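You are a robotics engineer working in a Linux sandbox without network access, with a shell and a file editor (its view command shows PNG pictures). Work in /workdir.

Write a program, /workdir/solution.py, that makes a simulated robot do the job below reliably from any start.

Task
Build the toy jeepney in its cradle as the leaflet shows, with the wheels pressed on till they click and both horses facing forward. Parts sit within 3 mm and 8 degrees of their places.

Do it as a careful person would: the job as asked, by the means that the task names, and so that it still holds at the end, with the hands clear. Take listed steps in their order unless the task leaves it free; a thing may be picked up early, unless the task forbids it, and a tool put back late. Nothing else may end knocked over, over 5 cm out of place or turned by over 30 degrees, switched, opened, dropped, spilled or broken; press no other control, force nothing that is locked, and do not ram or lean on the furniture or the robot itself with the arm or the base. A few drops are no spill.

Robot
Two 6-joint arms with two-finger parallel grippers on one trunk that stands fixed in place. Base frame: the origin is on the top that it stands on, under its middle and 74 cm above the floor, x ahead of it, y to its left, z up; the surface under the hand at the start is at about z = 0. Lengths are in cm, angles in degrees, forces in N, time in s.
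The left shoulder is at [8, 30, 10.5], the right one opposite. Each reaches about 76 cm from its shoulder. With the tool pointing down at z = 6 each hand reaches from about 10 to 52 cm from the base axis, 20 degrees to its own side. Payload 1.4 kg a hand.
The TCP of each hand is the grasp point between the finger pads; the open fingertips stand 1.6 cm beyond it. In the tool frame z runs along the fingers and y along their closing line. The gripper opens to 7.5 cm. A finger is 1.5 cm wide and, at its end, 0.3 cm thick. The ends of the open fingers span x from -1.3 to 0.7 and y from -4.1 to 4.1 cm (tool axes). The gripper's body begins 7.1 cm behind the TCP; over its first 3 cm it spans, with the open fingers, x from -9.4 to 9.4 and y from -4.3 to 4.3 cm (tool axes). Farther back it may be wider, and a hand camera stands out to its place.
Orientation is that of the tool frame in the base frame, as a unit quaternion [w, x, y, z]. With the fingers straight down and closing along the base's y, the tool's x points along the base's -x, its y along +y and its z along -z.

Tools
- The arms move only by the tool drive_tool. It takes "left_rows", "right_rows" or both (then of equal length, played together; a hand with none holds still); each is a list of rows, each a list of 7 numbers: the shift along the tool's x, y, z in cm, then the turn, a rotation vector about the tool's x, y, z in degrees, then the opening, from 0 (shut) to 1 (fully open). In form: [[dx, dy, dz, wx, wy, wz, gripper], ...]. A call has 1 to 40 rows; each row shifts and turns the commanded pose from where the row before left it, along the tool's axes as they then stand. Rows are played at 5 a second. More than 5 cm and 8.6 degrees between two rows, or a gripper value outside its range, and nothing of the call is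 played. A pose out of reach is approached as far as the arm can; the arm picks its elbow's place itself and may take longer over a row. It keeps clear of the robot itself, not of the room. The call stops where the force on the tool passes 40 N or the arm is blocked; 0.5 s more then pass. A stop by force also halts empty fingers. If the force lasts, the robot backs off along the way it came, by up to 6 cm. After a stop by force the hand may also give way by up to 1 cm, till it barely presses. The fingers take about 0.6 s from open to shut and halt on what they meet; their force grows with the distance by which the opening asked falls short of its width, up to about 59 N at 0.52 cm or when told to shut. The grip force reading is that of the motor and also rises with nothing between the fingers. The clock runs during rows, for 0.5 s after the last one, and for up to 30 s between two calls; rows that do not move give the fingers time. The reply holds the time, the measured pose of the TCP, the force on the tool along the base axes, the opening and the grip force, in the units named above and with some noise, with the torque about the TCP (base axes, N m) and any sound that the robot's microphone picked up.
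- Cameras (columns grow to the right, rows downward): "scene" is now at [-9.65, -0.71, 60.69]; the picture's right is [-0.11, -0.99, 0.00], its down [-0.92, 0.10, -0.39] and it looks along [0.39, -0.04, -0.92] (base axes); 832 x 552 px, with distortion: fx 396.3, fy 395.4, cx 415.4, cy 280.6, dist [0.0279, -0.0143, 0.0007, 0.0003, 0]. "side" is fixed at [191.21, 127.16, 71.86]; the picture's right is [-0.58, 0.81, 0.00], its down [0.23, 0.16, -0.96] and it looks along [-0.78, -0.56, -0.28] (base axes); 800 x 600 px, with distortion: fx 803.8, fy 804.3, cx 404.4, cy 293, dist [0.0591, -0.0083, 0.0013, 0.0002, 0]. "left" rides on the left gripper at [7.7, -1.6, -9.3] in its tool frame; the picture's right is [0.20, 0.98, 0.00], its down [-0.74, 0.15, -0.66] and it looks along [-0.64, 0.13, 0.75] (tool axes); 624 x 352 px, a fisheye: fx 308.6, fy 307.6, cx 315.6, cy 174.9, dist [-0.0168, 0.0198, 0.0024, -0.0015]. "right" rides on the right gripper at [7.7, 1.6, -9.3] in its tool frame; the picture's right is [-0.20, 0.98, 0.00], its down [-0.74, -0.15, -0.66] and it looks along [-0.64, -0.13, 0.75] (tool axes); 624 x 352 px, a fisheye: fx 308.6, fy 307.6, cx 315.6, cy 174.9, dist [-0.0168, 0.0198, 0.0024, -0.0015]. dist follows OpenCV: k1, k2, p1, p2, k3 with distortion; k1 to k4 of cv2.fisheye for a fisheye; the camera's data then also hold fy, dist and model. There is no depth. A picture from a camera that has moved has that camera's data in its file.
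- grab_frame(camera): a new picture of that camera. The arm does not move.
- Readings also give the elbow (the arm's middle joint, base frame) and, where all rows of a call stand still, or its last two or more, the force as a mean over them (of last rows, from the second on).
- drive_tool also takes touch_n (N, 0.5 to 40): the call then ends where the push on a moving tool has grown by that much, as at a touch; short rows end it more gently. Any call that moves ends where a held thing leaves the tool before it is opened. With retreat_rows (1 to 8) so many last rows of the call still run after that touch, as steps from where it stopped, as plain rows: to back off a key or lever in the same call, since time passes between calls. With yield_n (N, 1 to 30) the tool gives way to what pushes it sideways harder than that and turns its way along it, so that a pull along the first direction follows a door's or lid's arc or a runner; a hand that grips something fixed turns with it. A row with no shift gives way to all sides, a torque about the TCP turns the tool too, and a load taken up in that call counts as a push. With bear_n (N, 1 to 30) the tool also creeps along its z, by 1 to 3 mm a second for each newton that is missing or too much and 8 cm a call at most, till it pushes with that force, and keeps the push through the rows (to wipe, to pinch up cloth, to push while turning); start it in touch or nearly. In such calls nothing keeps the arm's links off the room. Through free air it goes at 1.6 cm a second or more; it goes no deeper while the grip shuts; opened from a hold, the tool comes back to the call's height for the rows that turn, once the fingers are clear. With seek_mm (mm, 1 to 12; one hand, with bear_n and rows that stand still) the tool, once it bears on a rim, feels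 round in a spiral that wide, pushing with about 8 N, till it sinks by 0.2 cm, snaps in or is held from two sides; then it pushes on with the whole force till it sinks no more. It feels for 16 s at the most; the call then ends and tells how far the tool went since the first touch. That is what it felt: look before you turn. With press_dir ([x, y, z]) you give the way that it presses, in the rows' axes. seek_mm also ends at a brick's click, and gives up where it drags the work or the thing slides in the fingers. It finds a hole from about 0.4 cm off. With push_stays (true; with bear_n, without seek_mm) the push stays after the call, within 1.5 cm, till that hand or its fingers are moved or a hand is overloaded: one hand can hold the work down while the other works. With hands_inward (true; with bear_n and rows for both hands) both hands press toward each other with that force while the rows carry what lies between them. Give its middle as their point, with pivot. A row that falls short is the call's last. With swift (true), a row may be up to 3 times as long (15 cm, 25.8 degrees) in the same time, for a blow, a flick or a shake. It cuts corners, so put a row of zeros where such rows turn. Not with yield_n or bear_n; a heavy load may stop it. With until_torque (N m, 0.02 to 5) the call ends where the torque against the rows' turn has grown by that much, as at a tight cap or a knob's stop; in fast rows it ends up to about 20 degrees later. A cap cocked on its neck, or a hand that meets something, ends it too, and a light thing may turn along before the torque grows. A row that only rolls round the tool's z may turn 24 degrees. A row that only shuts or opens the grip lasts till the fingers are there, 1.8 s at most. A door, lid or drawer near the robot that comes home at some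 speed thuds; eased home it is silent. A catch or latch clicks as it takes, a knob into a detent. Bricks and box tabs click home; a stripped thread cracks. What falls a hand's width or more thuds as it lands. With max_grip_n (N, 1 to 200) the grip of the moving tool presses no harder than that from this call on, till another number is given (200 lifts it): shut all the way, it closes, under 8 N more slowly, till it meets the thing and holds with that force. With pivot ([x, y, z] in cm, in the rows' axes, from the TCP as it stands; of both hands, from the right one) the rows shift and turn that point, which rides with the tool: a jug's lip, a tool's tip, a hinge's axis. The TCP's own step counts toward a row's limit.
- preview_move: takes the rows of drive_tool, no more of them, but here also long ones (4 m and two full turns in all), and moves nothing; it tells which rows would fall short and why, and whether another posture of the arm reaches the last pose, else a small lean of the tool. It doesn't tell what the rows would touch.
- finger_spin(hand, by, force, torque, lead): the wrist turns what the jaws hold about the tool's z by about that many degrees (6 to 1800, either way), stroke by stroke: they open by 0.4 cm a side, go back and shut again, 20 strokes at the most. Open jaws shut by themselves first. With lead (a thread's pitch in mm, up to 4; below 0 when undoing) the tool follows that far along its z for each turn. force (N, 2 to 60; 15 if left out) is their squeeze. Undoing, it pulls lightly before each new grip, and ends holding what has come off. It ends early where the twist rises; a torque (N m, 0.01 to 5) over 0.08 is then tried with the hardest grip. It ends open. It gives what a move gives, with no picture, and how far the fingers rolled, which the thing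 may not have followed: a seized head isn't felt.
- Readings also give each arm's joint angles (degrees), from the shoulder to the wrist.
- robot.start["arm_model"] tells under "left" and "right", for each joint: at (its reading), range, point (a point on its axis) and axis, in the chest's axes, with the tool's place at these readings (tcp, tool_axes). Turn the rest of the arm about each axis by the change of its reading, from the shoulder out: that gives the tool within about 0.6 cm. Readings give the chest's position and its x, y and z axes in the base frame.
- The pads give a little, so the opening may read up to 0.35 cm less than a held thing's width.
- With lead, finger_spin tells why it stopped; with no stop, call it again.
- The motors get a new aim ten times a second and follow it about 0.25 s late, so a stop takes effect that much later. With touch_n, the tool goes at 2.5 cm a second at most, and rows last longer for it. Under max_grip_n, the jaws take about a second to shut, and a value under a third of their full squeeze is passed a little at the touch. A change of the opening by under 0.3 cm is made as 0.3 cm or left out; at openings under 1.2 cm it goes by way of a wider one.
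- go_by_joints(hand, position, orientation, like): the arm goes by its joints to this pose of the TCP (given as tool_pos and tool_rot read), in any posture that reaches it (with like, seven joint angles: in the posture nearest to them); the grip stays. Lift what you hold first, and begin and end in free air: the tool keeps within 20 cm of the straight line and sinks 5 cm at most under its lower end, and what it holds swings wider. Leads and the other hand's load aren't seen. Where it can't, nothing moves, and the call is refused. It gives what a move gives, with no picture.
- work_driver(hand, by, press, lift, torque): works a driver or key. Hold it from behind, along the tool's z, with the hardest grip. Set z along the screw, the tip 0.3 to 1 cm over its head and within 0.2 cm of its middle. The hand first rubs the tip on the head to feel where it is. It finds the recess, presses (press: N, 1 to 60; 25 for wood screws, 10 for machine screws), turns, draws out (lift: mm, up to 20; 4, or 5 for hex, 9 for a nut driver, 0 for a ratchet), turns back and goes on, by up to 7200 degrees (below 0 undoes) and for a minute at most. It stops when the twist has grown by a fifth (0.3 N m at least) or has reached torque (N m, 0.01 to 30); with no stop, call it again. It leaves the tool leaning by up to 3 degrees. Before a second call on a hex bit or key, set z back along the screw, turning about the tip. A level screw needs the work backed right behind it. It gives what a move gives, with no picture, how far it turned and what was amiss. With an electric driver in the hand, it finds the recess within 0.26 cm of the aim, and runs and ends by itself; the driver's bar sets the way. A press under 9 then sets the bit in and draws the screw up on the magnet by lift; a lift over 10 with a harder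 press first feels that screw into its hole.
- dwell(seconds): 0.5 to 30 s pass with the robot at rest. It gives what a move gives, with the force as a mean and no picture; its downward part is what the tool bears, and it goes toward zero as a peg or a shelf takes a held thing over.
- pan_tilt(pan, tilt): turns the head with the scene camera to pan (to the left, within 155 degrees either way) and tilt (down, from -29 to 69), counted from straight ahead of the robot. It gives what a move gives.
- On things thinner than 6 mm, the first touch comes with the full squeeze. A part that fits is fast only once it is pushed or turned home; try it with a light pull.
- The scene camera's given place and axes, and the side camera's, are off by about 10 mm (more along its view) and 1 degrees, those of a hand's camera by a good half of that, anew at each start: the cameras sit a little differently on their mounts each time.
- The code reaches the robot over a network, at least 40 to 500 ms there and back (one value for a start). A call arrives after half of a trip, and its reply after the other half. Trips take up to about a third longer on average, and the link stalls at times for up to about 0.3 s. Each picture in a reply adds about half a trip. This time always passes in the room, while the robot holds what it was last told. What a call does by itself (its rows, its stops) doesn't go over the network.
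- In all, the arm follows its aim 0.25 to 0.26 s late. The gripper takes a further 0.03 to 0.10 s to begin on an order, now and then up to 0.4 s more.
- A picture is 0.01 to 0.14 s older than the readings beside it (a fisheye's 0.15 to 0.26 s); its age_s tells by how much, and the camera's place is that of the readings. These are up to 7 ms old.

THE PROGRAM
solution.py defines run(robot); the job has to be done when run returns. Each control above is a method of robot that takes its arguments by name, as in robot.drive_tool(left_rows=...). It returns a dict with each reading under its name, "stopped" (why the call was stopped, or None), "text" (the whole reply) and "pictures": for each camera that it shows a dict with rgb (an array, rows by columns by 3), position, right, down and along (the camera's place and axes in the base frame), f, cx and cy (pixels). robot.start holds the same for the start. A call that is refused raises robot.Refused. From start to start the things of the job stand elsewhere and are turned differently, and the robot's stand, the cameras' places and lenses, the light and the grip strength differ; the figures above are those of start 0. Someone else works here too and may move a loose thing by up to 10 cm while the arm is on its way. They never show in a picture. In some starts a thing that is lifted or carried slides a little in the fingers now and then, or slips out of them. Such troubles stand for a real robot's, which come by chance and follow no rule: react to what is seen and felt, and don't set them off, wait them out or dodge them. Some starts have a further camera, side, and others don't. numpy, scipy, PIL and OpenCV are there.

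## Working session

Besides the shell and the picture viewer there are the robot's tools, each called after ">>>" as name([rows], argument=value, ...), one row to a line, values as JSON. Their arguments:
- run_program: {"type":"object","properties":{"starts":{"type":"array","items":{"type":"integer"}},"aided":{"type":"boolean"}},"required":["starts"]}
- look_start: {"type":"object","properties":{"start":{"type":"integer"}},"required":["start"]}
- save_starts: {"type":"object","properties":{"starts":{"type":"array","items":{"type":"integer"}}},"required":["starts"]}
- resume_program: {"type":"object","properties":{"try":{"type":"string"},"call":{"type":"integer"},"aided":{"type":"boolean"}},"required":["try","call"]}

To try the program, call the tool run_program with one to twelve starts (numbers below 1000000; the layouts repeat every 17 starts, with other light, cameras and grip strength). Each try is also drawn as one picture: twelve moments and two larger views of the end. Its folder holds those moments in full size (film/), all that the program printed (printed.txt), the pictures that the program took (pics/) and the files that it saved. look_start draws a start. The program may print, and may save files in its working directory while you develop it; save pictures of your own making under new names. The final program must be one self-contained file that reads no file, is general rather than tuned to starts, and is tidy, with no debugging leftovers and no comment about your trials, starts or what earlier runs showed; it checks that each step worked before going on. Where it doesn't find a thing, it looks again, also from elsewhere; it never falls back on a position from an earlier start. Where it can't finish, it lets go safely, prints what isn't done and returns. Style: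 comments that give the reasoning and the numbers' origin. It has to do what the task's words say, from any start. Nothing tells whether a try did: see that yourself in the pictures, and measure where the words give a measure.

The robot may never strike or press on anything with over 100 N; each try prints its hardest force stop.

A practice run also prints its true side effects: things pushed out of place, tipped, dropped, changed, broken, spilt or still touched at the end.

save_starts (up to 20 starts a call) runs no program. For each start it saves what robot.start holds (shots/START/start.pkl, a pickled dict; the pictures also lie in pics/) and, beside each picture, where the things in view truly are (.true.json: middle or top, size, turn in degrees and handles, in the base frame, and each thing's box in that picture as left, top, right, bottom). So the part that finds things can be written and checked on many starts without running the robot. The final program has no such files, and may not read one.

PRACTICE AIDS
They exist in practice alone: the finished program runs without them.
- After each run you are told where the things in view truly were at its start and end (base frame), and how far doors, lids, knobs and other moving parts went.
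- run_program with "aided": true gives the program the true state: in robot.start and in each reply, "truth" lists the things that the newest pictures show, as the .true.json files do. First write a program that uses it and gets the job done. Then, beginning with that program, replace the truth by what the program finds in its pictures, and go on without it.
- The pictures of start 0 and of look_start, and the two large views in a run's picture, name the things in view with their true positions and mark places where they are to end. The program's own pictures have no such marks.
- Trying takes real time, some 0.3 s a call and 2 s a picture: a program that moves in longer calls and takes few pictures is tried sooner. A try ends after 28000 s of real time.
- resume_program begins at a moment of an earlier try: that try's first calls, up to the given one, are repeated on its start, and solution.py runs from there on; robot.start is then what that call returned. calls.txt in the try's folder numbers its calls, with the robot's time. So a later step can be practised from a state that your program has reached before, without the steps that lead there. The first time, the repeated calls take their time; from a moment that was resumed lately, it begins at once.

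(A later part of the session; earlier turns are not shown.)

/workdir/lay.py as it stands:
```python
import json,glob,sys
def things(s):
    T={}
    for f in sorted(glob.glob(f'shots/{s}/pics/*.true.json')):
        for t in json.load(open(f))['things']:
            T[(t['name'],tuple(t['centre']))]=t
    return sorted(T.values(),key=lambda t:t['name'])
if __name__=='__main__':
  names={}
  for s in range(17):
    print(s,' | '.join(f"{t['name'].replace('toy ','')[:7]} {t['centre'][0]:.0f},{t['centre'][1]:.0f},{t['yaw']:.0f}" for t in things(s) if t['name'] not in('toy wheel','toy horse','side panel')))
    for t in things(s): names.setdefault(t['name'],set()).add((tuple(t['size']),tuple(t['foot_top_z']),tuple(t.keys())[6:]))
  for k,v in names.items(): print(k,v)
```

>>> look_start(start=10)

```text
clock: 0.0
left_tool_pos: [8.66, 64.21, 12.99]
left_tool_rot: [-0.002, -0.003, 1.0, 0.004]
left_ft_force: [-1.2, -1.4, -0.3]
left_torque: [0.02, 0.01, 0.0]
left_width: 7.5
left_grip_force: 0.0
left_joint angles: [-78.2, 16.7, 0.0, 84.2, 78.6, 90.3, -78.0]
left_elbow: [8.01, 39.39, 35.8]
right_tool_pos: [39.95, -29.76, 13.08]
right_tool_rot: [0.002, 0.003, 1.0, 0.003]
right_ft_force: [0.5, -0.5, -0.6]
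right_torque: [-0.01, -0.03, 0.01]
right_width: 7.5
right_grip_force: 0.1
right_joint angles: [0.2, 24.9, 0.0, 72.7, 82.0, 89.7, 0.5]
right_elbow: [19.1, -30.01, 34.48]
chest position: [-0.02, 0.0, 10.49]
chest axes: [[1.0, 0.0, 0.0], [0.0, 1.0, 0.0], [0.0, 0.0, 1.0]]
head pan, tilt: [24.4, 56.6]
pictures: runs/002_start10/pics/000_scene.png, runs/002_start10/pics/000_right.png, runs/002_start10/pics/000_left.png, runs/002_start10/pics/000_side.png
```

```bash
cd /workdir; python3 -c "
from lay import *
for s in range(17):
    print(s)
    for t in things(s):
        if t['name'] in ('route sign','jeepney chassis','parts board') or (t['name'] in('toy wheel','toy horse','side panel','windscreen') and s in (1,10)): print('   ',t['name'],t['centre'],t['yaw'],t['tilt'],t['foot_top_z'])
"
```

```text
0
    parts board [36.8, 18.1, 0.8] -140.0 0 [0.0, 1.5]
    route sign [36.2, 4.0, 1.3] -144.0 0 [0.0, 2.6]
1
    jeepney chassis [31.1, 35.0, 3.8] 0.0 0 [2.0, 5.6]
    route sign [36.9, 26.4, 1.3] 100.0 0 [0.0, 2.6]
    side panel [18.8, 52.6, 3.9] 5.0 0 [0.8, 7.0]
    side panel [24.0, 11.0, 3.9] -3.0 0 [0.8, 7.0]
    toy horse [32.2, 54.4, 2.6] 95.0 0 [0.8, 4.4]
    toy horse [37.4, 9.6, 2.6] -93.0 0 [0.8, 4.4]
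    toy wheel [15.2, 44.2, 3.0] 5.0 90 [0.6, 5.4]
    toy wheel [23.7, 45.0, 3.0] 5.0 90 [0.6, 5.4]
    toy wheel [20.1, 19.2, 3.0] 177.0 90 [0.6, 5.4]
    toy wheel [28.6, 18.8, 3.0] 177.0 90 [0.6, 5.4]
    windscreen [32.8, 46.7, 3.9] 5.0 0 [0.8, 7.0]
2
    jeepney chassis [43.2, 13.4, 3.8] -45.0 0 [2.0, 5.6]
    parts board [54.4, 31.3, 0.8] -134.0 0 [0.0, 1.5]
    route sign [45.2, 25.2, 1.3] 67.0 0 [0.0, 2.6]
3
    jeepney chassis [46.7, 16.9, 3.8] -45.0 0 [2.0, 5.6]
    parts board [57.3, 27.9, 0.8] -145.0 0 [0.0, 1.5]
    route sign [33.5, 28.8, 1.3] -151.0 0 [0.0, 2.6]
4
    parts board [31.3, 5.8, 0.8] -117.0 0 [0.0, 1.5]
    route sign [41.9, 9.8, 1.8] -58.0 12 [0.0, 3.5]
5
    parts board [22.9, 9.3, 0.8] -136.0 0 [0.0, 1.5]
    route sign [20.8, 10.0, 2.1] -146.0 0 [0.8, 3.4]
6
    jeepney chassis [36.1, 13.4, 3.8] -45.0 0 [2.0, 5.6]
    parts board [45.0, 27.6, 0.8] -120.0 0 [0.0, 1.5]
    route sign [56.6, 9.2, 1.3] 118.0 0 [0.0, 2.6]
7
    parts board [32.2, 49.5, 0.8] -85.0 0 [0.0, 1.5]
    parts board [25.8, 3.2, 0.8] -79.0 0 [0.0, 1.5]
    route sign [38.0, 15.6, 1.3] 64.0 0 [0.0, 2.6]
8
    jeepney chassis [43.2, 13.4, 3.8] -45.0 0 [2.0, 5.6]
    parts board [58.1, 23.1, 0.8] -134.0 0 [0.0, 1.5]
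    route sign [14.3, -9.9, 1.3] -122.0 0 [0.0, 2.6]
9
    parts board [30.8, 9.2, 0.8] -116.0 0 [0.0, 1.5]
    route sign [15.5, 1.8, 1.3] 7.0 0 [0.0, 2.6]
10
    jeepney chassis [31.1, 35.0, 3.8] 0.0 0 [2.0, 5.6]
    parts board [34.0, 53.3, 0.8] -93.0 0 [0.0, 1.5]
    route sign [37.4, 26.5, 1.3] -147.0 0 [0.0, 2.6]
    side panel [30.2, 57.5, 3.9] -3.0 0 [0.8, 7.0]
    side panel [29.9, 10.3, 3.9] -1.0 0 [0.8, 7.0]
    toy horse [43.7, 57.4, 2.6] 87.0 0 [0.8, 4.4]
    toy horse [43.4, 9.2, 2.6] -91.0 0 [0.8, 4.4]
    toy wheel [25.5, 49.7, 3.0] -3.0 90 [0.6, 5.4]
    toy wheel [33.9, 49.3, 3.0] -3.0 90 [0.6, 5.4]
    toy wheel [25.8, 18.4, 3.0] 178.0 90 [0.6, 5.4]
    toy wheel [34.3, 18.2, 3.0] 178.0 90 [0.6, 5.4]
    windscreen [43.3, 49.7, 3.9] -3.0 0 [0.8, 7.0]
11
    parts board [22.5, 7.3, 0.8] -151.0 0 [0.0, 1.5]
    route sign [36.5, -4.6, 1.3] 117.0 0 [0.0, 2.6]
12
    jeepney chassis [26.1, 35.0, 3.8] 0.0 0 [2.0, 5.6]
    route sign [29.8, 4.7, 1.3] 129.0 0 [0.0, 2.6]
13
    parts board [50.3, 43.8, 0.8] -140.0 0 [0.0, 1.5]
    route sign [25.7, 24.4, 0.4] 152.0 90 [0.0, 0.7]
14
    jeepney chassis [29.1, -0.8, 3.8] -45.0 0 [2.0, 5.6]
    parts board [45.8, 14.3, 0.8] -132.0 0 [0.0, 1.5]
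    route sign [5.2, 8.2, 1.3] 6.0 0 [0.0, 2.6]
15
    parts board [22.6, 4.8, 0.8] -132.0 0 [0.0, 1.5]
    route sign [21.6, 33.3, 1.3] 145.0 0 [0.0, 2.6]
16
    jeepney chassis [43.2, 13.4, 3.8] -45.0 0 [2.0, 5.6]
    parts board [55.8, 27.5, 0.8] -140.0 0 [0.0, 1.5]
    route sign [60.6, 8.7, 1.3] -35.0 0 [0.0, 2.6]
```

View /workdir/runs/002_start10/pics/000_scene.png

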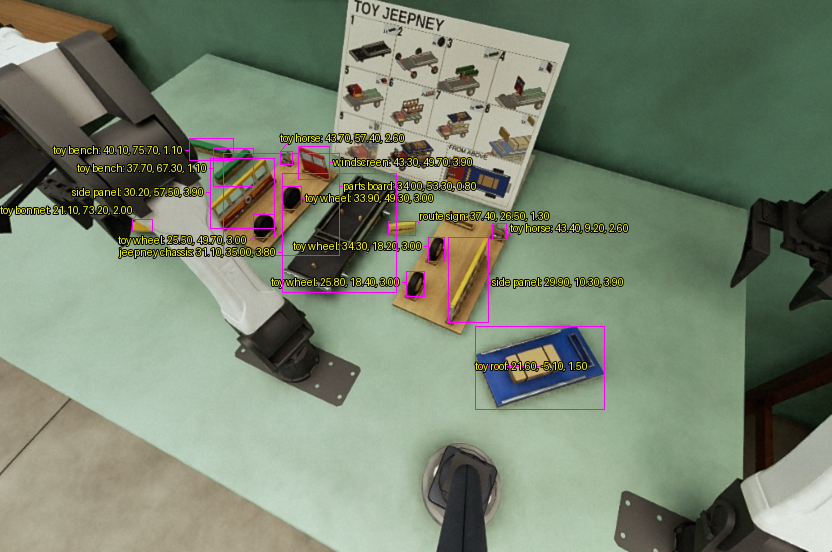

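```bash
cd /workdir; python3 -c "
import pickle, cv2, numpy as np
ims=[]
for s in [1,2,3,6,8,12,14,16]:
    d=pickle.load(open(f'shots/{s}/start.pkl','rb'))
    im=d['pictures']['left']['rgb'][:,:,::-1].copy()
    cv2.putText(im,str(s),(10,340),0,1,(0,0,255),2)
    ims.append(im)
cv2.imwrite(f'v/m.jpg',np.vstack([np.hstack(ims[i:i+2]) for i in range(0,len(ims),2)]),[1,92])
"; ls runs runs/*
```

```text
runs:
002_start10

runs/002_start10:
pics
```

View /workdir/v/m.jpg

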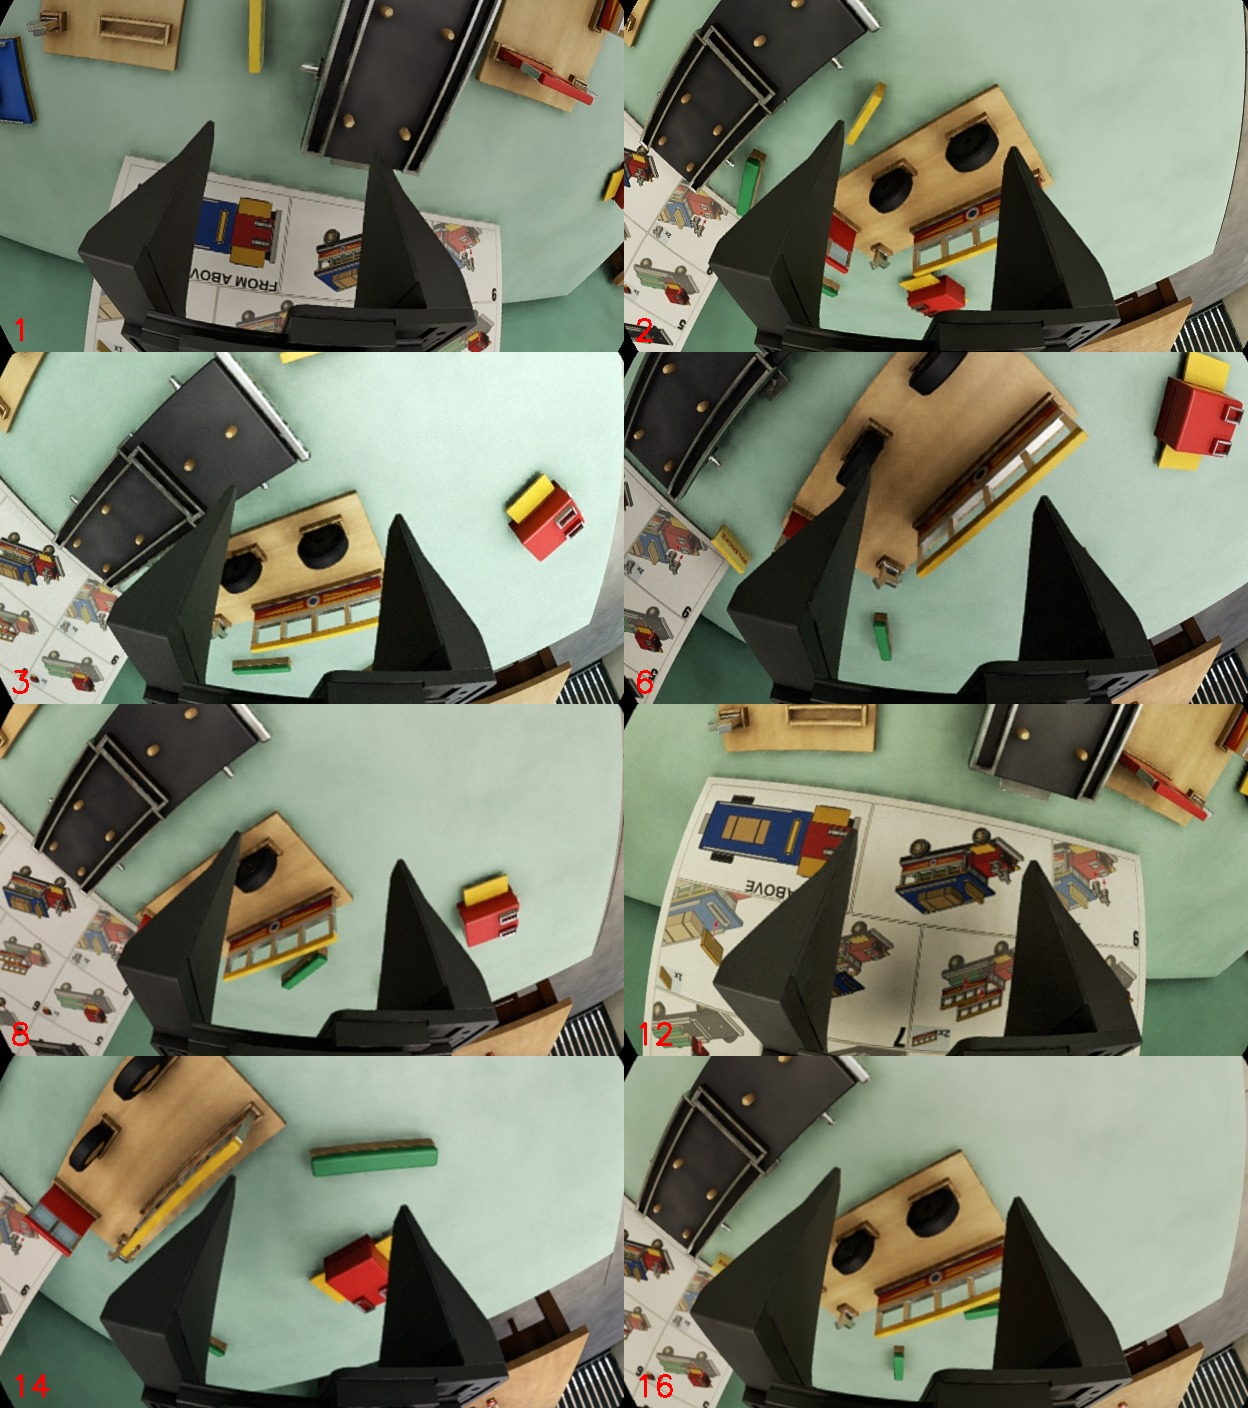

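```bash
cd /workdir; cat > kin.py <<'E'
import numpy as np
from scipy.spatial.transform import Rotation as Rot
def rv(v): return Rot.from_rotvec(np.asarray(v,float)).as_matrix()
def rlog(R): return Rot.from_matrix(R).as_rotvec()
def T_of(R,p):
    T=np.eye(4);T[:3,:3]=R;T[:3,3]=p;return T
class Kin:
    def __init__(s,m,chest=(0,0,10.5)):
        idx=[0,1,3,4,5,6]; s.idx=idx
        s.at=np.radians(np.array(m['at'])[idx]); s.rng=np.radians(np.array(m['range'])[idx])
        s.pt=np.array(m['point'])[idx]+chest; ax=np.array(m['axis'])[idx]; s.ax=ax/np.linalg.norm(ax,axis=1)[:,None]
        R=np.array(m['tool_axes']); s.Rraw=R
        s.T0=T_of(Rot.from_matrix(R.T).as_matrix(),np.array(m['tcp'])+chest)
    def fk(s,q,full=False):
        T=np.eye(4);P=[];A=[]
        for i in range(6):
            P.append(T[:3,:3]@s.pt[i]+T[:3,3]);A.append(T[:3,:3]@s.ax[i])
            R=rv(s.ax[i]*(q[i]-s.at[i]));T=T@T_of(R,s.pt[i]-R@s.pt[i])
        T=T@s.T0
        return (T,np.array(P),np.array(A)) if full else T
    def ik(s,Tg,q0,it=60,margin=0.0):
        q=np.array(q0,float)
        for _ in range(it):
            T,P,A=s.fk(q,True)
            e=np.r_[Tg[:3,3]-T[:3,3],20*rlog(Tg[:3,:3]@T[:3,:3].T)]
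            if np.abs(e).max()<0.01: return q,True
            J=np.vstack([np.cross(A,T[:3,3]-P).T,20*A.T])
            dq=np.linalg.solve(J.T@J+1.0*np.eye(6),J.T@e)
            dq*=min(1,0.5/np.abs(dq).max())
            q=np.clip(q+dq,s.rng[:,0]+margin,s.rng[:,1]-margin)
        return q,False
E
python3 -c "
from kin import *
import pickle
d=pickle.load(open('shots/0/start.pkl','rb'))
for h in ['left','right']:
  k=Kin(d['arm_model'][h]); print(k.fk(k.at).round(3), Rot.from_quat(np.roll(d[h+'_tool_rot'],-1)).as_matrix().round(3))
  T,P,A=k.fk(np.radians([0,0,90,0,90,0]),True); print(T.round(2),P.round(2),A.round(3))
k=Kin(d['arm_model']['left'])
print('tilt (fingers outward) range by r (rows z)')
for z in [1,3,6,10,14,17,20,25]:
  out=[]
  for r in [10,14,18,22,26,30,35,40,44,48,52,56,60,65,70,73,75]:
    ok=[];q=k.at.copy()
    for t in range(-40,96,5):
      R=rv([0,-np.radians(t),0])@np.diag([-1,1,-1.])
      q1,o=k.ik(T_of(R,[6+r,30,z]),k.at,40)
      if o: ok.append(t)
    out.append(f'{r}:{min(ok)}..{max(ok)}' if ok else f'{r}:-')
  print(z,' '.join(out))
"
```

```text
[[-1.000e+00 -5.000e-03  8.000e-03  3.994e+01]
 [-5.000e-03  1.000e+00 -7.000e-03  2.974e+01]
 [-8.000e-03 -7.000e-03 -1.000e+00  1.249e+01]
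 [ 0.000e+00  0.000e+00  0.000e+00  1.000e+00]] [[-1.    -0.006  0.008]
 [-0.006  1.    -0.008]
 [-0.008 -0.008 -1.   ]]
[[-0.   -0.    1.   56.53]
 [-0.    1.    0.   30.  ]
 [-1.   -0.   -0.   38.49]
 [ 0.    0.    0.    1.  ]] [[ 6.   30.    6.41]
 [ 8.   30.   10.5 ]
 [ 8.   30.   36.9 ]
 [32.5  30.   42.9 ]
 [39.9  30.   46.85]
 [43.43 30.   42.9 ]] [[ 0.  0. -1.]
 [-0.  1.  0.]
 [-0.  1. -0.]
 [-0.  1. -0.]
 [ 0.  0.  1.]
 [-1. -0.  0.]]
[[-8.830e-01  0.000e+00  4.690e-01  3.054e+01]
 [ 2.000e-03  1.000e+00  3.000e-03 -2.978e+01]
 [-4.690e-01  4.000e-03 -8.830e-01  1.795e+01]
 [ 0.000e+00  0.000e+00  0.000e+00  1.000e+00]] [[-0.883 -0.001  0.47 ]
 [ 0.001  1.     0.004]
 [-0.47   0.004 -0.883]]
[[  0.     0.     1.    56.52]
 [ -0.     1.    -0.   -30.  ]
 [ -1.    -0.     0.    38.51]
 [  0.     0.     0.     1.  ]] [[  6.   -30.     6.41]
 [  8.   -29.99  10.5 ]
 [  8.   -30.    36.9 ]
 [ 32.5  -30.    42.9 ]
 [ 39.89 -30.    46.86]
 [ 43.43 -30.    42.91]] [[ 0.  0.  1.]
 [ 0.  1.  0.]
 [ 0.  1. -0.]
 [ 0.  1. -0.]
 [ 0.  0. -1.]
 [ 1. -0.  0.]]
tilt (fingers outward) range by r (rows z)
1 10:-40..35 14:-40..45 18:-40..50 22:-40..50 26:-35..55 30:-30..65 35:-20..75 40:-10..80 44:-5..80 48:5..85 52:15..90 56:25..95 60:30..95 65:45..95 70:55..95 73:65..95 75:75..95
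3 10:-40..40 14:-40..45 18:-40..55 22:-40..55 26:-30..60 30:-25..65 35:-15..80 40:-10..80 44:0..85 48:5..85 52:15..90 56:25..95 60:35..95 65:45..95 70:60..95 73:65..95 75:75..95
6 10:-40..45 14:-40..50 18:-40..60 22:-30..65 26:-25..65 30:-20..70 35:-15..85 40:-5..85 44:0..90 48:10..90 52:20..95 56:25..95 60:35..95 65:45..95 70:60..95 73:70..95 75:75..95
10 10:-30..50 14:-30..55 18:-25..65 22:-20..75 26:-15..75 30:-10..80 35:-5..90 40:0..90 44:5..95 48:15..95 52:20..95 56:30..95 60:40..95 65:50..95 70:65..95 73:70..95 75:80..95
14 10:-5..55 14:-10..60 18:-10..70 22:-10..80 26:-5..85 30:-5..90 35:0..95 40:5..95 44:10..95 48:20..95 52:25..95 56:35..95 60:45..95 65:55..95 70:65..95 73:75..95 75:80..95
17 10:15..60 14:5..65 18:0..75 22:0..85 26:0..95 30:5..95 35:5..95 40:10..95 44:15..95 48:25..95 52:30..95 56:40..95 60:45..95 65:60..95 70:70..95 73:80..95 75:85..95
20 10:25..65 14:15..70 18:10..80 22:10..90 26:10..95 30:10..95 35:15..95 40:15..95 44:20..95 48:30..95 52:35..95 56:45..95 60:50..95 65:60..95 70:75..95 73:80..95 75:90..95
25 10:40..75 14:30..80 18:25..90 22:20..95 26:20..95 30:20..95 35:20..95 40:25..95 44:30..95 48:35..95 52:45..95 56:50..95 60:60..95 65:70..95 70:80..95 73:90..95 75:95..95
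```

```bash
cd /workdir; cat > solution.py <<'E'
import os, sys, time, pickle
import numpy as np
from scipy.spatial.transform import Rotation as Rot
def rv(v): return Rot.from_rotvec(np.asarray(v,float)).as_matrix()
def rlog(R): return Rot.from_matrix(R).as_rotvec()
def T_of(R,p):
    T=np.eye(4);T[:3,:3]=R;T[:3,3]=p;return T
def pose(r,h): return T_of(Rot.from_quat(np.roll(r[h+'_tool_rot'],-1)).as_matrix(),r[h+'_tool_pos'])
def rows(A,B,g,step=3,ang=6):
    w=rlog(A[:3,:3].T@B[:3,:3]);d=B[:3,3]-A[:3,3]
    n=int(max(1,np.ceil(np.linalg.norm(d)/step),np.ceil(np.degrees(np.linalg.norm(w))/ang)))
    return [[*((A[:3,:3]@rv(w*i/n)).T@d/n),*np.degrees(w/n),g] for i in range(n)]
def tp(p,tilt=0,yaw=0): return T_of(rv([0,0,np.radians(yaw)])@rv([0,-np.radians(tilt),0])@np.diag([-1,1,-1.]),p)
def run(robot):
    print(os.getcwd(), os.path.exists('/workdir/kin.py'), sys.version, os.cpu_count(), [a for a in dir(robot) if not a.startswith('_')])
    print(robot.start.keys())
    r=robot.start; C=pose(r,'left')
    t=time.time()
    for i in range(3):
        r=robot.drive_tool(left_rows=[[0,0,0,0,0,0,1]]*2); print(r['text'], list(r['pictures']), r.keys(), time.time()-t)
    log=[]
    for B in [tp([20,55,20],20,45),tp([40,48,22],30),tp([47,46,23],40),tp([47,36,23],40),tp([47,26,23],40),tp([45,26,16],30),tp([45,36,16],30),tp([45,46,16],30),tp([43,46,13],10),tp([43,36,12],10),tp([43,26,12],10)]:
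        r=robot.drive_tool(left_rows=rows(C,B,1)+[[0,0,0,0,0,0,1]]*2); C=B
        M=pose(r,'left'); print(r['stopped'],r['clock'],(M[:3,3]-B[:3,3]).round(2),np.degrees(rlog(M[:3,:3]@B[:3,:3].T)).round(1),r['left_ft_force'],list(r['pictures']),round(time.time()-t,1))
        g=robot.grab_frame(camera='left'); log.append(g); print('   ',g['text'][:200] if len(log)==1 else '',g.keys() if len(log)==1 else '',round(time.time()-t,1))
    pickle.dump(log,open('log.pkl','wb'))
E
```

```text
(no output)
```

>>> run_program(starts=[10], aided=true)

```text
start 10: the program ran to its end; ended at 27 s after 25 calls; force stops 0; side effects: none; picture: runs/003_start10/film.png
truly, at the start (base frame, cm): side panel middle [30.2, 57.5, 3.9], turned -3.0 degrees; toy horse middle [43.7, 57.4, 2.6], turned 87.0 degrees; toy bench middle [37.7, 67.3, 1.1], turned -3.0 degrees; side panel middle [29.9, 10.3, 3.9], turned -1.0 degrees; toy horse middle [43.4, 9.2, 2.6], turned -91.0 degrees; toy bench middle [40.1, 75.7, 1.1], turned 96.0 degrees; windscreen middle [43.3, 49.7, 3.9], turned -3.0 degrees; toy bonnet middle [21.1, 73.2, 2.0], turned 113.0 degrees; toy roof middle [21.6, -5.1, 1.5], turned 132.0 degrees; route sign middle [37.4, 26.5, 1.3], turned -147.0 degrees; toy wheel middle [25.5, 49.7, 3.0], turned -3.0 degrees; toy wheel middle [33.9, 49.3, 3.0], turned -3.0 degrees; toy wheel middle [25.8, 18.4, 3.0], turned 178.0 degrees; toy wheel middle [34.3, 18.2, 3.0], turned 178.0 degrees; parts board middle [34.0, 53.3, 0.8], turned -93.0 degrees; jeepney chassis middle [31.1, 35.0, 3.8], turned 0.0 degrees
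truly, at the end (base frame, cm): side panel middle [30.2, 57.5, 3.9], turned -3.0 degrees; toy horse middle [43.7, 57.4, 2.6], turned 87.0 degrees; toy bench middle [37.7, 67.3, 1.1], turned -3.0 degrees; side panel middle [29.9, 10.3, 3.9], turned -1.0 degrees; toy horse middle [43.4, 9.2, 2.6], turned -91.0 degrees; toy bench middle [40.1, 75.7, 1.1], turned 96.0 degrees; windscreen middle [43.3, 49.7, 3.9], turned -3.0 degrees; toy bonnet middle [21.1, 73.2, 2.0], turned 113.0 degrees; toy roof middle [21.6, -5.1, 1.5], turned 132.0 degrees; route sign middle [37.4, 26.5, 1.3], turned -147.0 degrees; toy wheel middle [25.5, 49.7, 3.0], turned -3.0 degrees; toy wheel middle [33.9, 49.3, 3.0], turned -3.0 degrees; toy wheel middle [25.8, 18.4, 3.0], turned 178.0 degrees; toy wheel middle [34.3, 18.2, 3.0], turned 178.0 degrees; jeepney chassis middle [31.1, 35.0, 3.8], turned 0.0 degrees; jeepney leaflet middle [60.7, 29.9, 13.3], turned -90.0 degrees
orce', 'right_joint angles', 'right_elbow', "left joints allow a turn about the tool's z of", 'chest position', 'chest axes', 'head pan, tilt', 'truth', 'pictures']) 4.242272138595581
clock: 3.1
left_tool_pos: [8.65, 64.21, 12.99]
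left_tool_rot: [-0.002, -0.003, 1.0, 0.004]
left_ft_force: [-0.2, 0.3, 0.1]
left_mean force: [0.08, -0.24, -0.32]
left_torque: [-0.03, 0.01, 0.02]
left_width: 7.5
left_grip_force: 0.0
left_joint angles: [-78.2, 16.7, 0.0, 84.2, 78.6, 90.3, -77.9]
left_elbow: [8.01, 39.39, 35.8]
right_tool_pos: [39.96, -29.76, 13.09]
right_tool_rot: [0.002, 0.003, 1.0, 0.003]
right_ft_force: [-0.8, 0.9, -0.4]
right_mean force: [0.22, 0.15, 0.15]
right_torque: [-0.01, -0.02, 0.03]
right_width: 7.5
right_grip_force: 0.1
right_joint angles: [0.2, 24.9, 0.0, 72.7, 82.0, 89.7, 0.5]
right_elbow: [19.1, -30.01, 34.48]
left joints allow a turn about the tool's z of: [30.0, -210.0]
chest position: [-0.02, 0.0, 10.49]
chest axes: [[1.0, 0.0, 0.0], [0.0, 1.0, 0.0], [0.0, 0.0, 1.0]]
head pan, tilt: [24.4, 56.6] [] dict_keys(['stopped', 'text', 'clock', 'left_tool_pos', 'left_tool_rot', 'left_ft_force', 'left_mean force', 'left_torque', 'left_width', 'left_grip_force', 'left_joint angles', 'left_elbow', 'right_tool_pos', 'right_tool_rot', 'right_ft_force', 'right_mean force', 'right_torque', 'right_width', 'right_grip_force', 'right_joint angles', 'right_elbow', "left joints allow a turn about the tool's z of", 'chest position', 'chest axes', 'head pan, tilt', 'truth', 'pictures']) 6.424461126327515
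None 5.9 [ 0.02 -0.04 -0.14] [-0.5  0.  -0.5] [0.1, 0.3, -1.7] [] 12.0
    taken dict_keys(['stopped', 'text', 'taken', 'truth', 'pictures']) 15.2
None 8.7 [0.05 0.01 0.  ] [ 0.1 -0.   0.4] [-4.0, -2.4, -3.7] [] 20.6
      22.9
None 10.5 [-0.04 -0.08  0.1 ] [0.3 0.2 0.1] [-1.4, -0.6, -0.5] [] 26.6
      28.6
None 12.5 [-0.11 -0.09 -0.09] [-0.2  0.3 -0.4] [4.4, 1.8, 2.3] [] 32.4
      34.9
None 14.5 [ 0.04 -0.11  0.16] [-0.1 -0.3 -0.4] [1.6, 0.8, 1.5] [] 38.7
      40.7
None 16.4 [-0.11  0.02  0.15] [ 0.3 -0.  -0.1] [-1.1, -0.1, 0.7] [] 43.5
      45.4
None 18.4 [-0.08  0.01  0.11] [ 0.2 -0.3  0.5] [-1.0, -0.8, -0.1] [] 49.2
      51.8
None 20.4 [-0.01  0.02  0.01] [ 0.3 -0.   0.6] [-3.8, -2.3, -2.3] [] 55.5
      57.6
None 22.4 [ 0.03 -0.07  0.06] [ 0.  -0.3  0. ] [-6.2, -1.3, -3.5] [] 61.6
      63.7
None 24.5 [-0.04 -0.17 -0.16] [-0.4  0.2 -0.4] [5.5, 0.7, 1.1] [] 67.6
      70.3
None 26.5 [-0.03 -0.01  0.05] [-0.3 -0.2 -0.4] [-5.2, 1.0, -2.4] [] 74.1
      76.1
```

```bash
cd /workdir; ls runs/003_start10 runs/003_start10/*/; head -c 1500 runs/003_start10/printed.txt; head -12 runs/003_start10/calls.txt | cut -c1-200; python3 -c "
import pickle, cv2, numpy as np
L=pickle.load(open('runs/003_start10/log.pkl','rb'))
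ims=[g['pictures']['left']['rgb'][::-1,::-1,::-1] for g in L[2:11]]
cv2.imwrite(f'v/m.jpg',np.vstack([np.hstack(ims[i:i+3]) for i in range(0,len(ims),3)]),[1,92])
print(L[0]['taken'])
"
```

```text
runs/003_start10:
calls.txt
film
film.png
log.pkl
pics
printed.txt
solution.py

runs/003_start10/film/:
00_0s.png
01_0s.png
02_6s.png
03_6s.png
04_13s.png
05_13s.png
06_18s.png
07_18s.png
08_24s.png
09_24s.png
10_27s.png
11_27s.png

runs/003_start10/pics/:
000_left.json
000_left.png
000_right.json
000_right.png
000_scene.json
000_scene.png
000_side.json
000_side.png
006_left.json
006_left.png
008_left.json
008_left.png
010_left.json
010_left.png
013_left.json
013_left.png
015_left.json
015_left.png
017_left.json
017_left.png
020_left.json
020_left.png
022_left.json
022_left.png
024_left.json
024_left.png
027_left.json
027_left.png
029_left.json
029_left.png
/workdir/runs/003_start10 True 3.13.15 (main, Aug  5 2026, 12:25:43) [GCC 15.3.0] 2 ['Refused', 'start']
dict_keys(['stopped', 'text', 'clock', 'left_tool_pos', 'left_tool_rot', 'left_ft_force', 'left_torque', 'left_width', 'left_grip_force', 'left_joint angles', 'left_elbow', 'right_tool_pos', 'right_tool_rot', 'right_ft_force', 'right_torque', 'right_width', 'right_grip_force', 'right_joint angles', 'right_elbow', 'chest position', 'chest axes', 'head pan, tilt', 'truth', 'pictures', 'arm_model'])
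clock: 1.0
left_tool_pos: [8.65, 64.21, 12.99]
left_tool_rot: [-0.002, -0.003, 1.0, 0.004]
left_ft_force: [-0.2, -1.3, 0.5]
left_mean force: [-0.09, -0.46, -0.08]
left_torque: [-0.03, 0.03, 0.01]
left_width: 7.5
left_grip_force: 0.0
left_joint angles: [-78.2, 16.7, 0.0, 84.2, 78.6, 90.3, -77.9]
left_elbow: [8.01, 39.39, 35.8]
right_tool_pos: [39.96, -29.76, 13.09]
right_tool_rot: [0.002, 0.003, 1.0, 0.003]
right_ft_force: [-0.1, -0.1, 0.8]
right_mean force: [0.31, 0.49, 0.08]
right_torque: [-0.03, -0.01, -0.01]
right_width: 7.5
right_grip_force: 0.1
right_joint angles: [0.2, 24.9, 0.0, 72.7, 82.0, 89.7, 0.5]
right_elbow: [19.1, -30.01, 34.48]
left joints allow a turn about the tool's z of: [30.0, -210.0]
chest position: [-0.02, 0.0, 10.49]
chest axes: [[1.0, 0.0, 0.0], [0.0, 1.0, 0.0], [0.0, 0.0, 1.0]]
head pan, tilt: [24.4, 56.6] [] dict_keys(['stopped', 'text', 'clock', 'left_tool_pos', 'left_tool_rot', 'left_ft_force', 'left_mean force', 'left_torque', 'left_width', 'left_grip_1 1.0 s drive_tool
2 2.1 s drive_tool
3 3.1 s drive_tool
4 5.9 s drive_tool
5 6.0 s grab_frame
6 8.7 s drive_tool
7 8.8 s grab_frame
8 10.5 s drive_tool
9 10.7 s grab_frame
10 12.5 s drive_tool
11 12.6 s grab_frame
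12 14.5 s drive_tool
```

View /workdir/v/m.jpg

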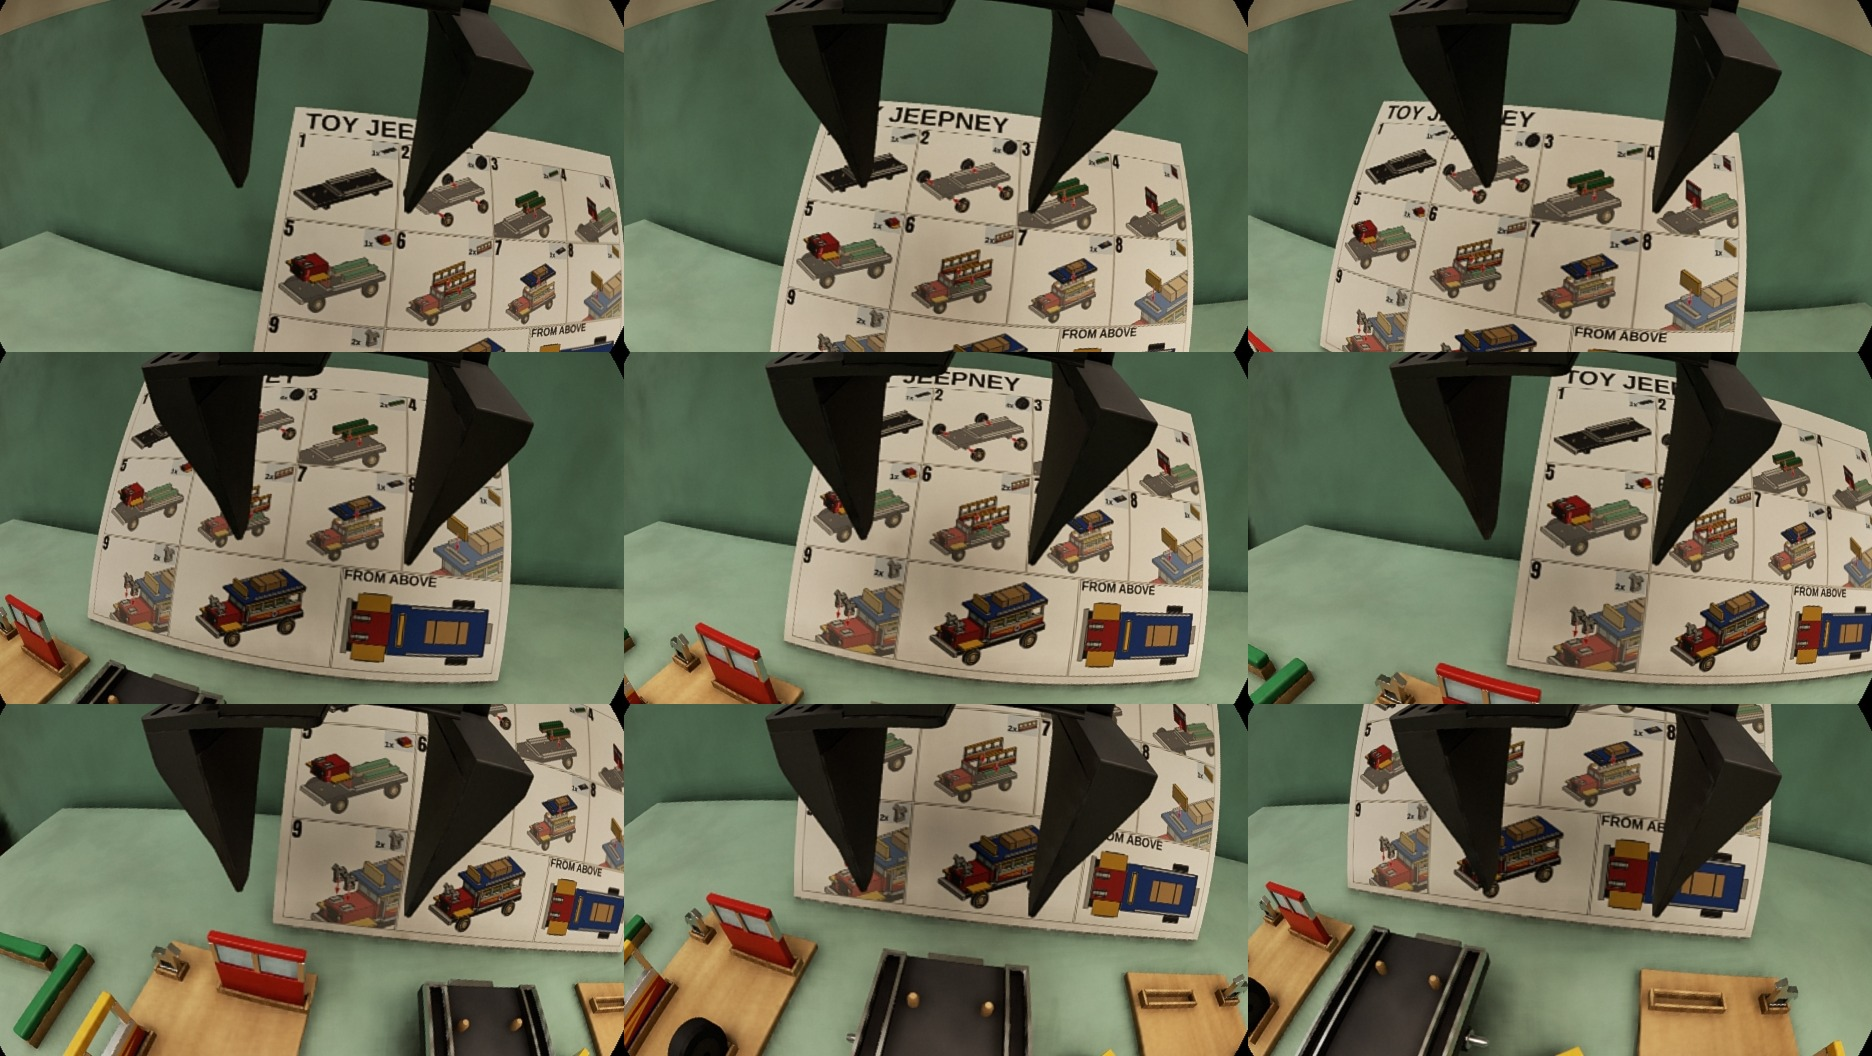

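```bash
cd /workdir; python3 -c "
import pickle, cv2, numpy as np
L=pickle.load(open('runs/003_start10/log.pkl','rb'))
def c(i,x,y,w=150,h=110):
    im=L[i]['pictures']['left']['rgb'][::-1,::-1,::-1][y:y+h,x:x+w]
    return cv2.resize(im,(600,440),interpolation=cv2.INTER_CUBIC)
ims=[c(6,280,35),c(5,290,40),c(4,385,140),c(7,285,105),c(6,280,125),c(5,290,130),c(4,405,235),c(8,275,130),c(6,290,210)]
cv2.imwrite(f'v/m.jpg',np.vstack([np.hstack(ims[i:i+3]) for i in range(0,len(ims),3)]),[1,92])
"
```

```text
(no output)
```

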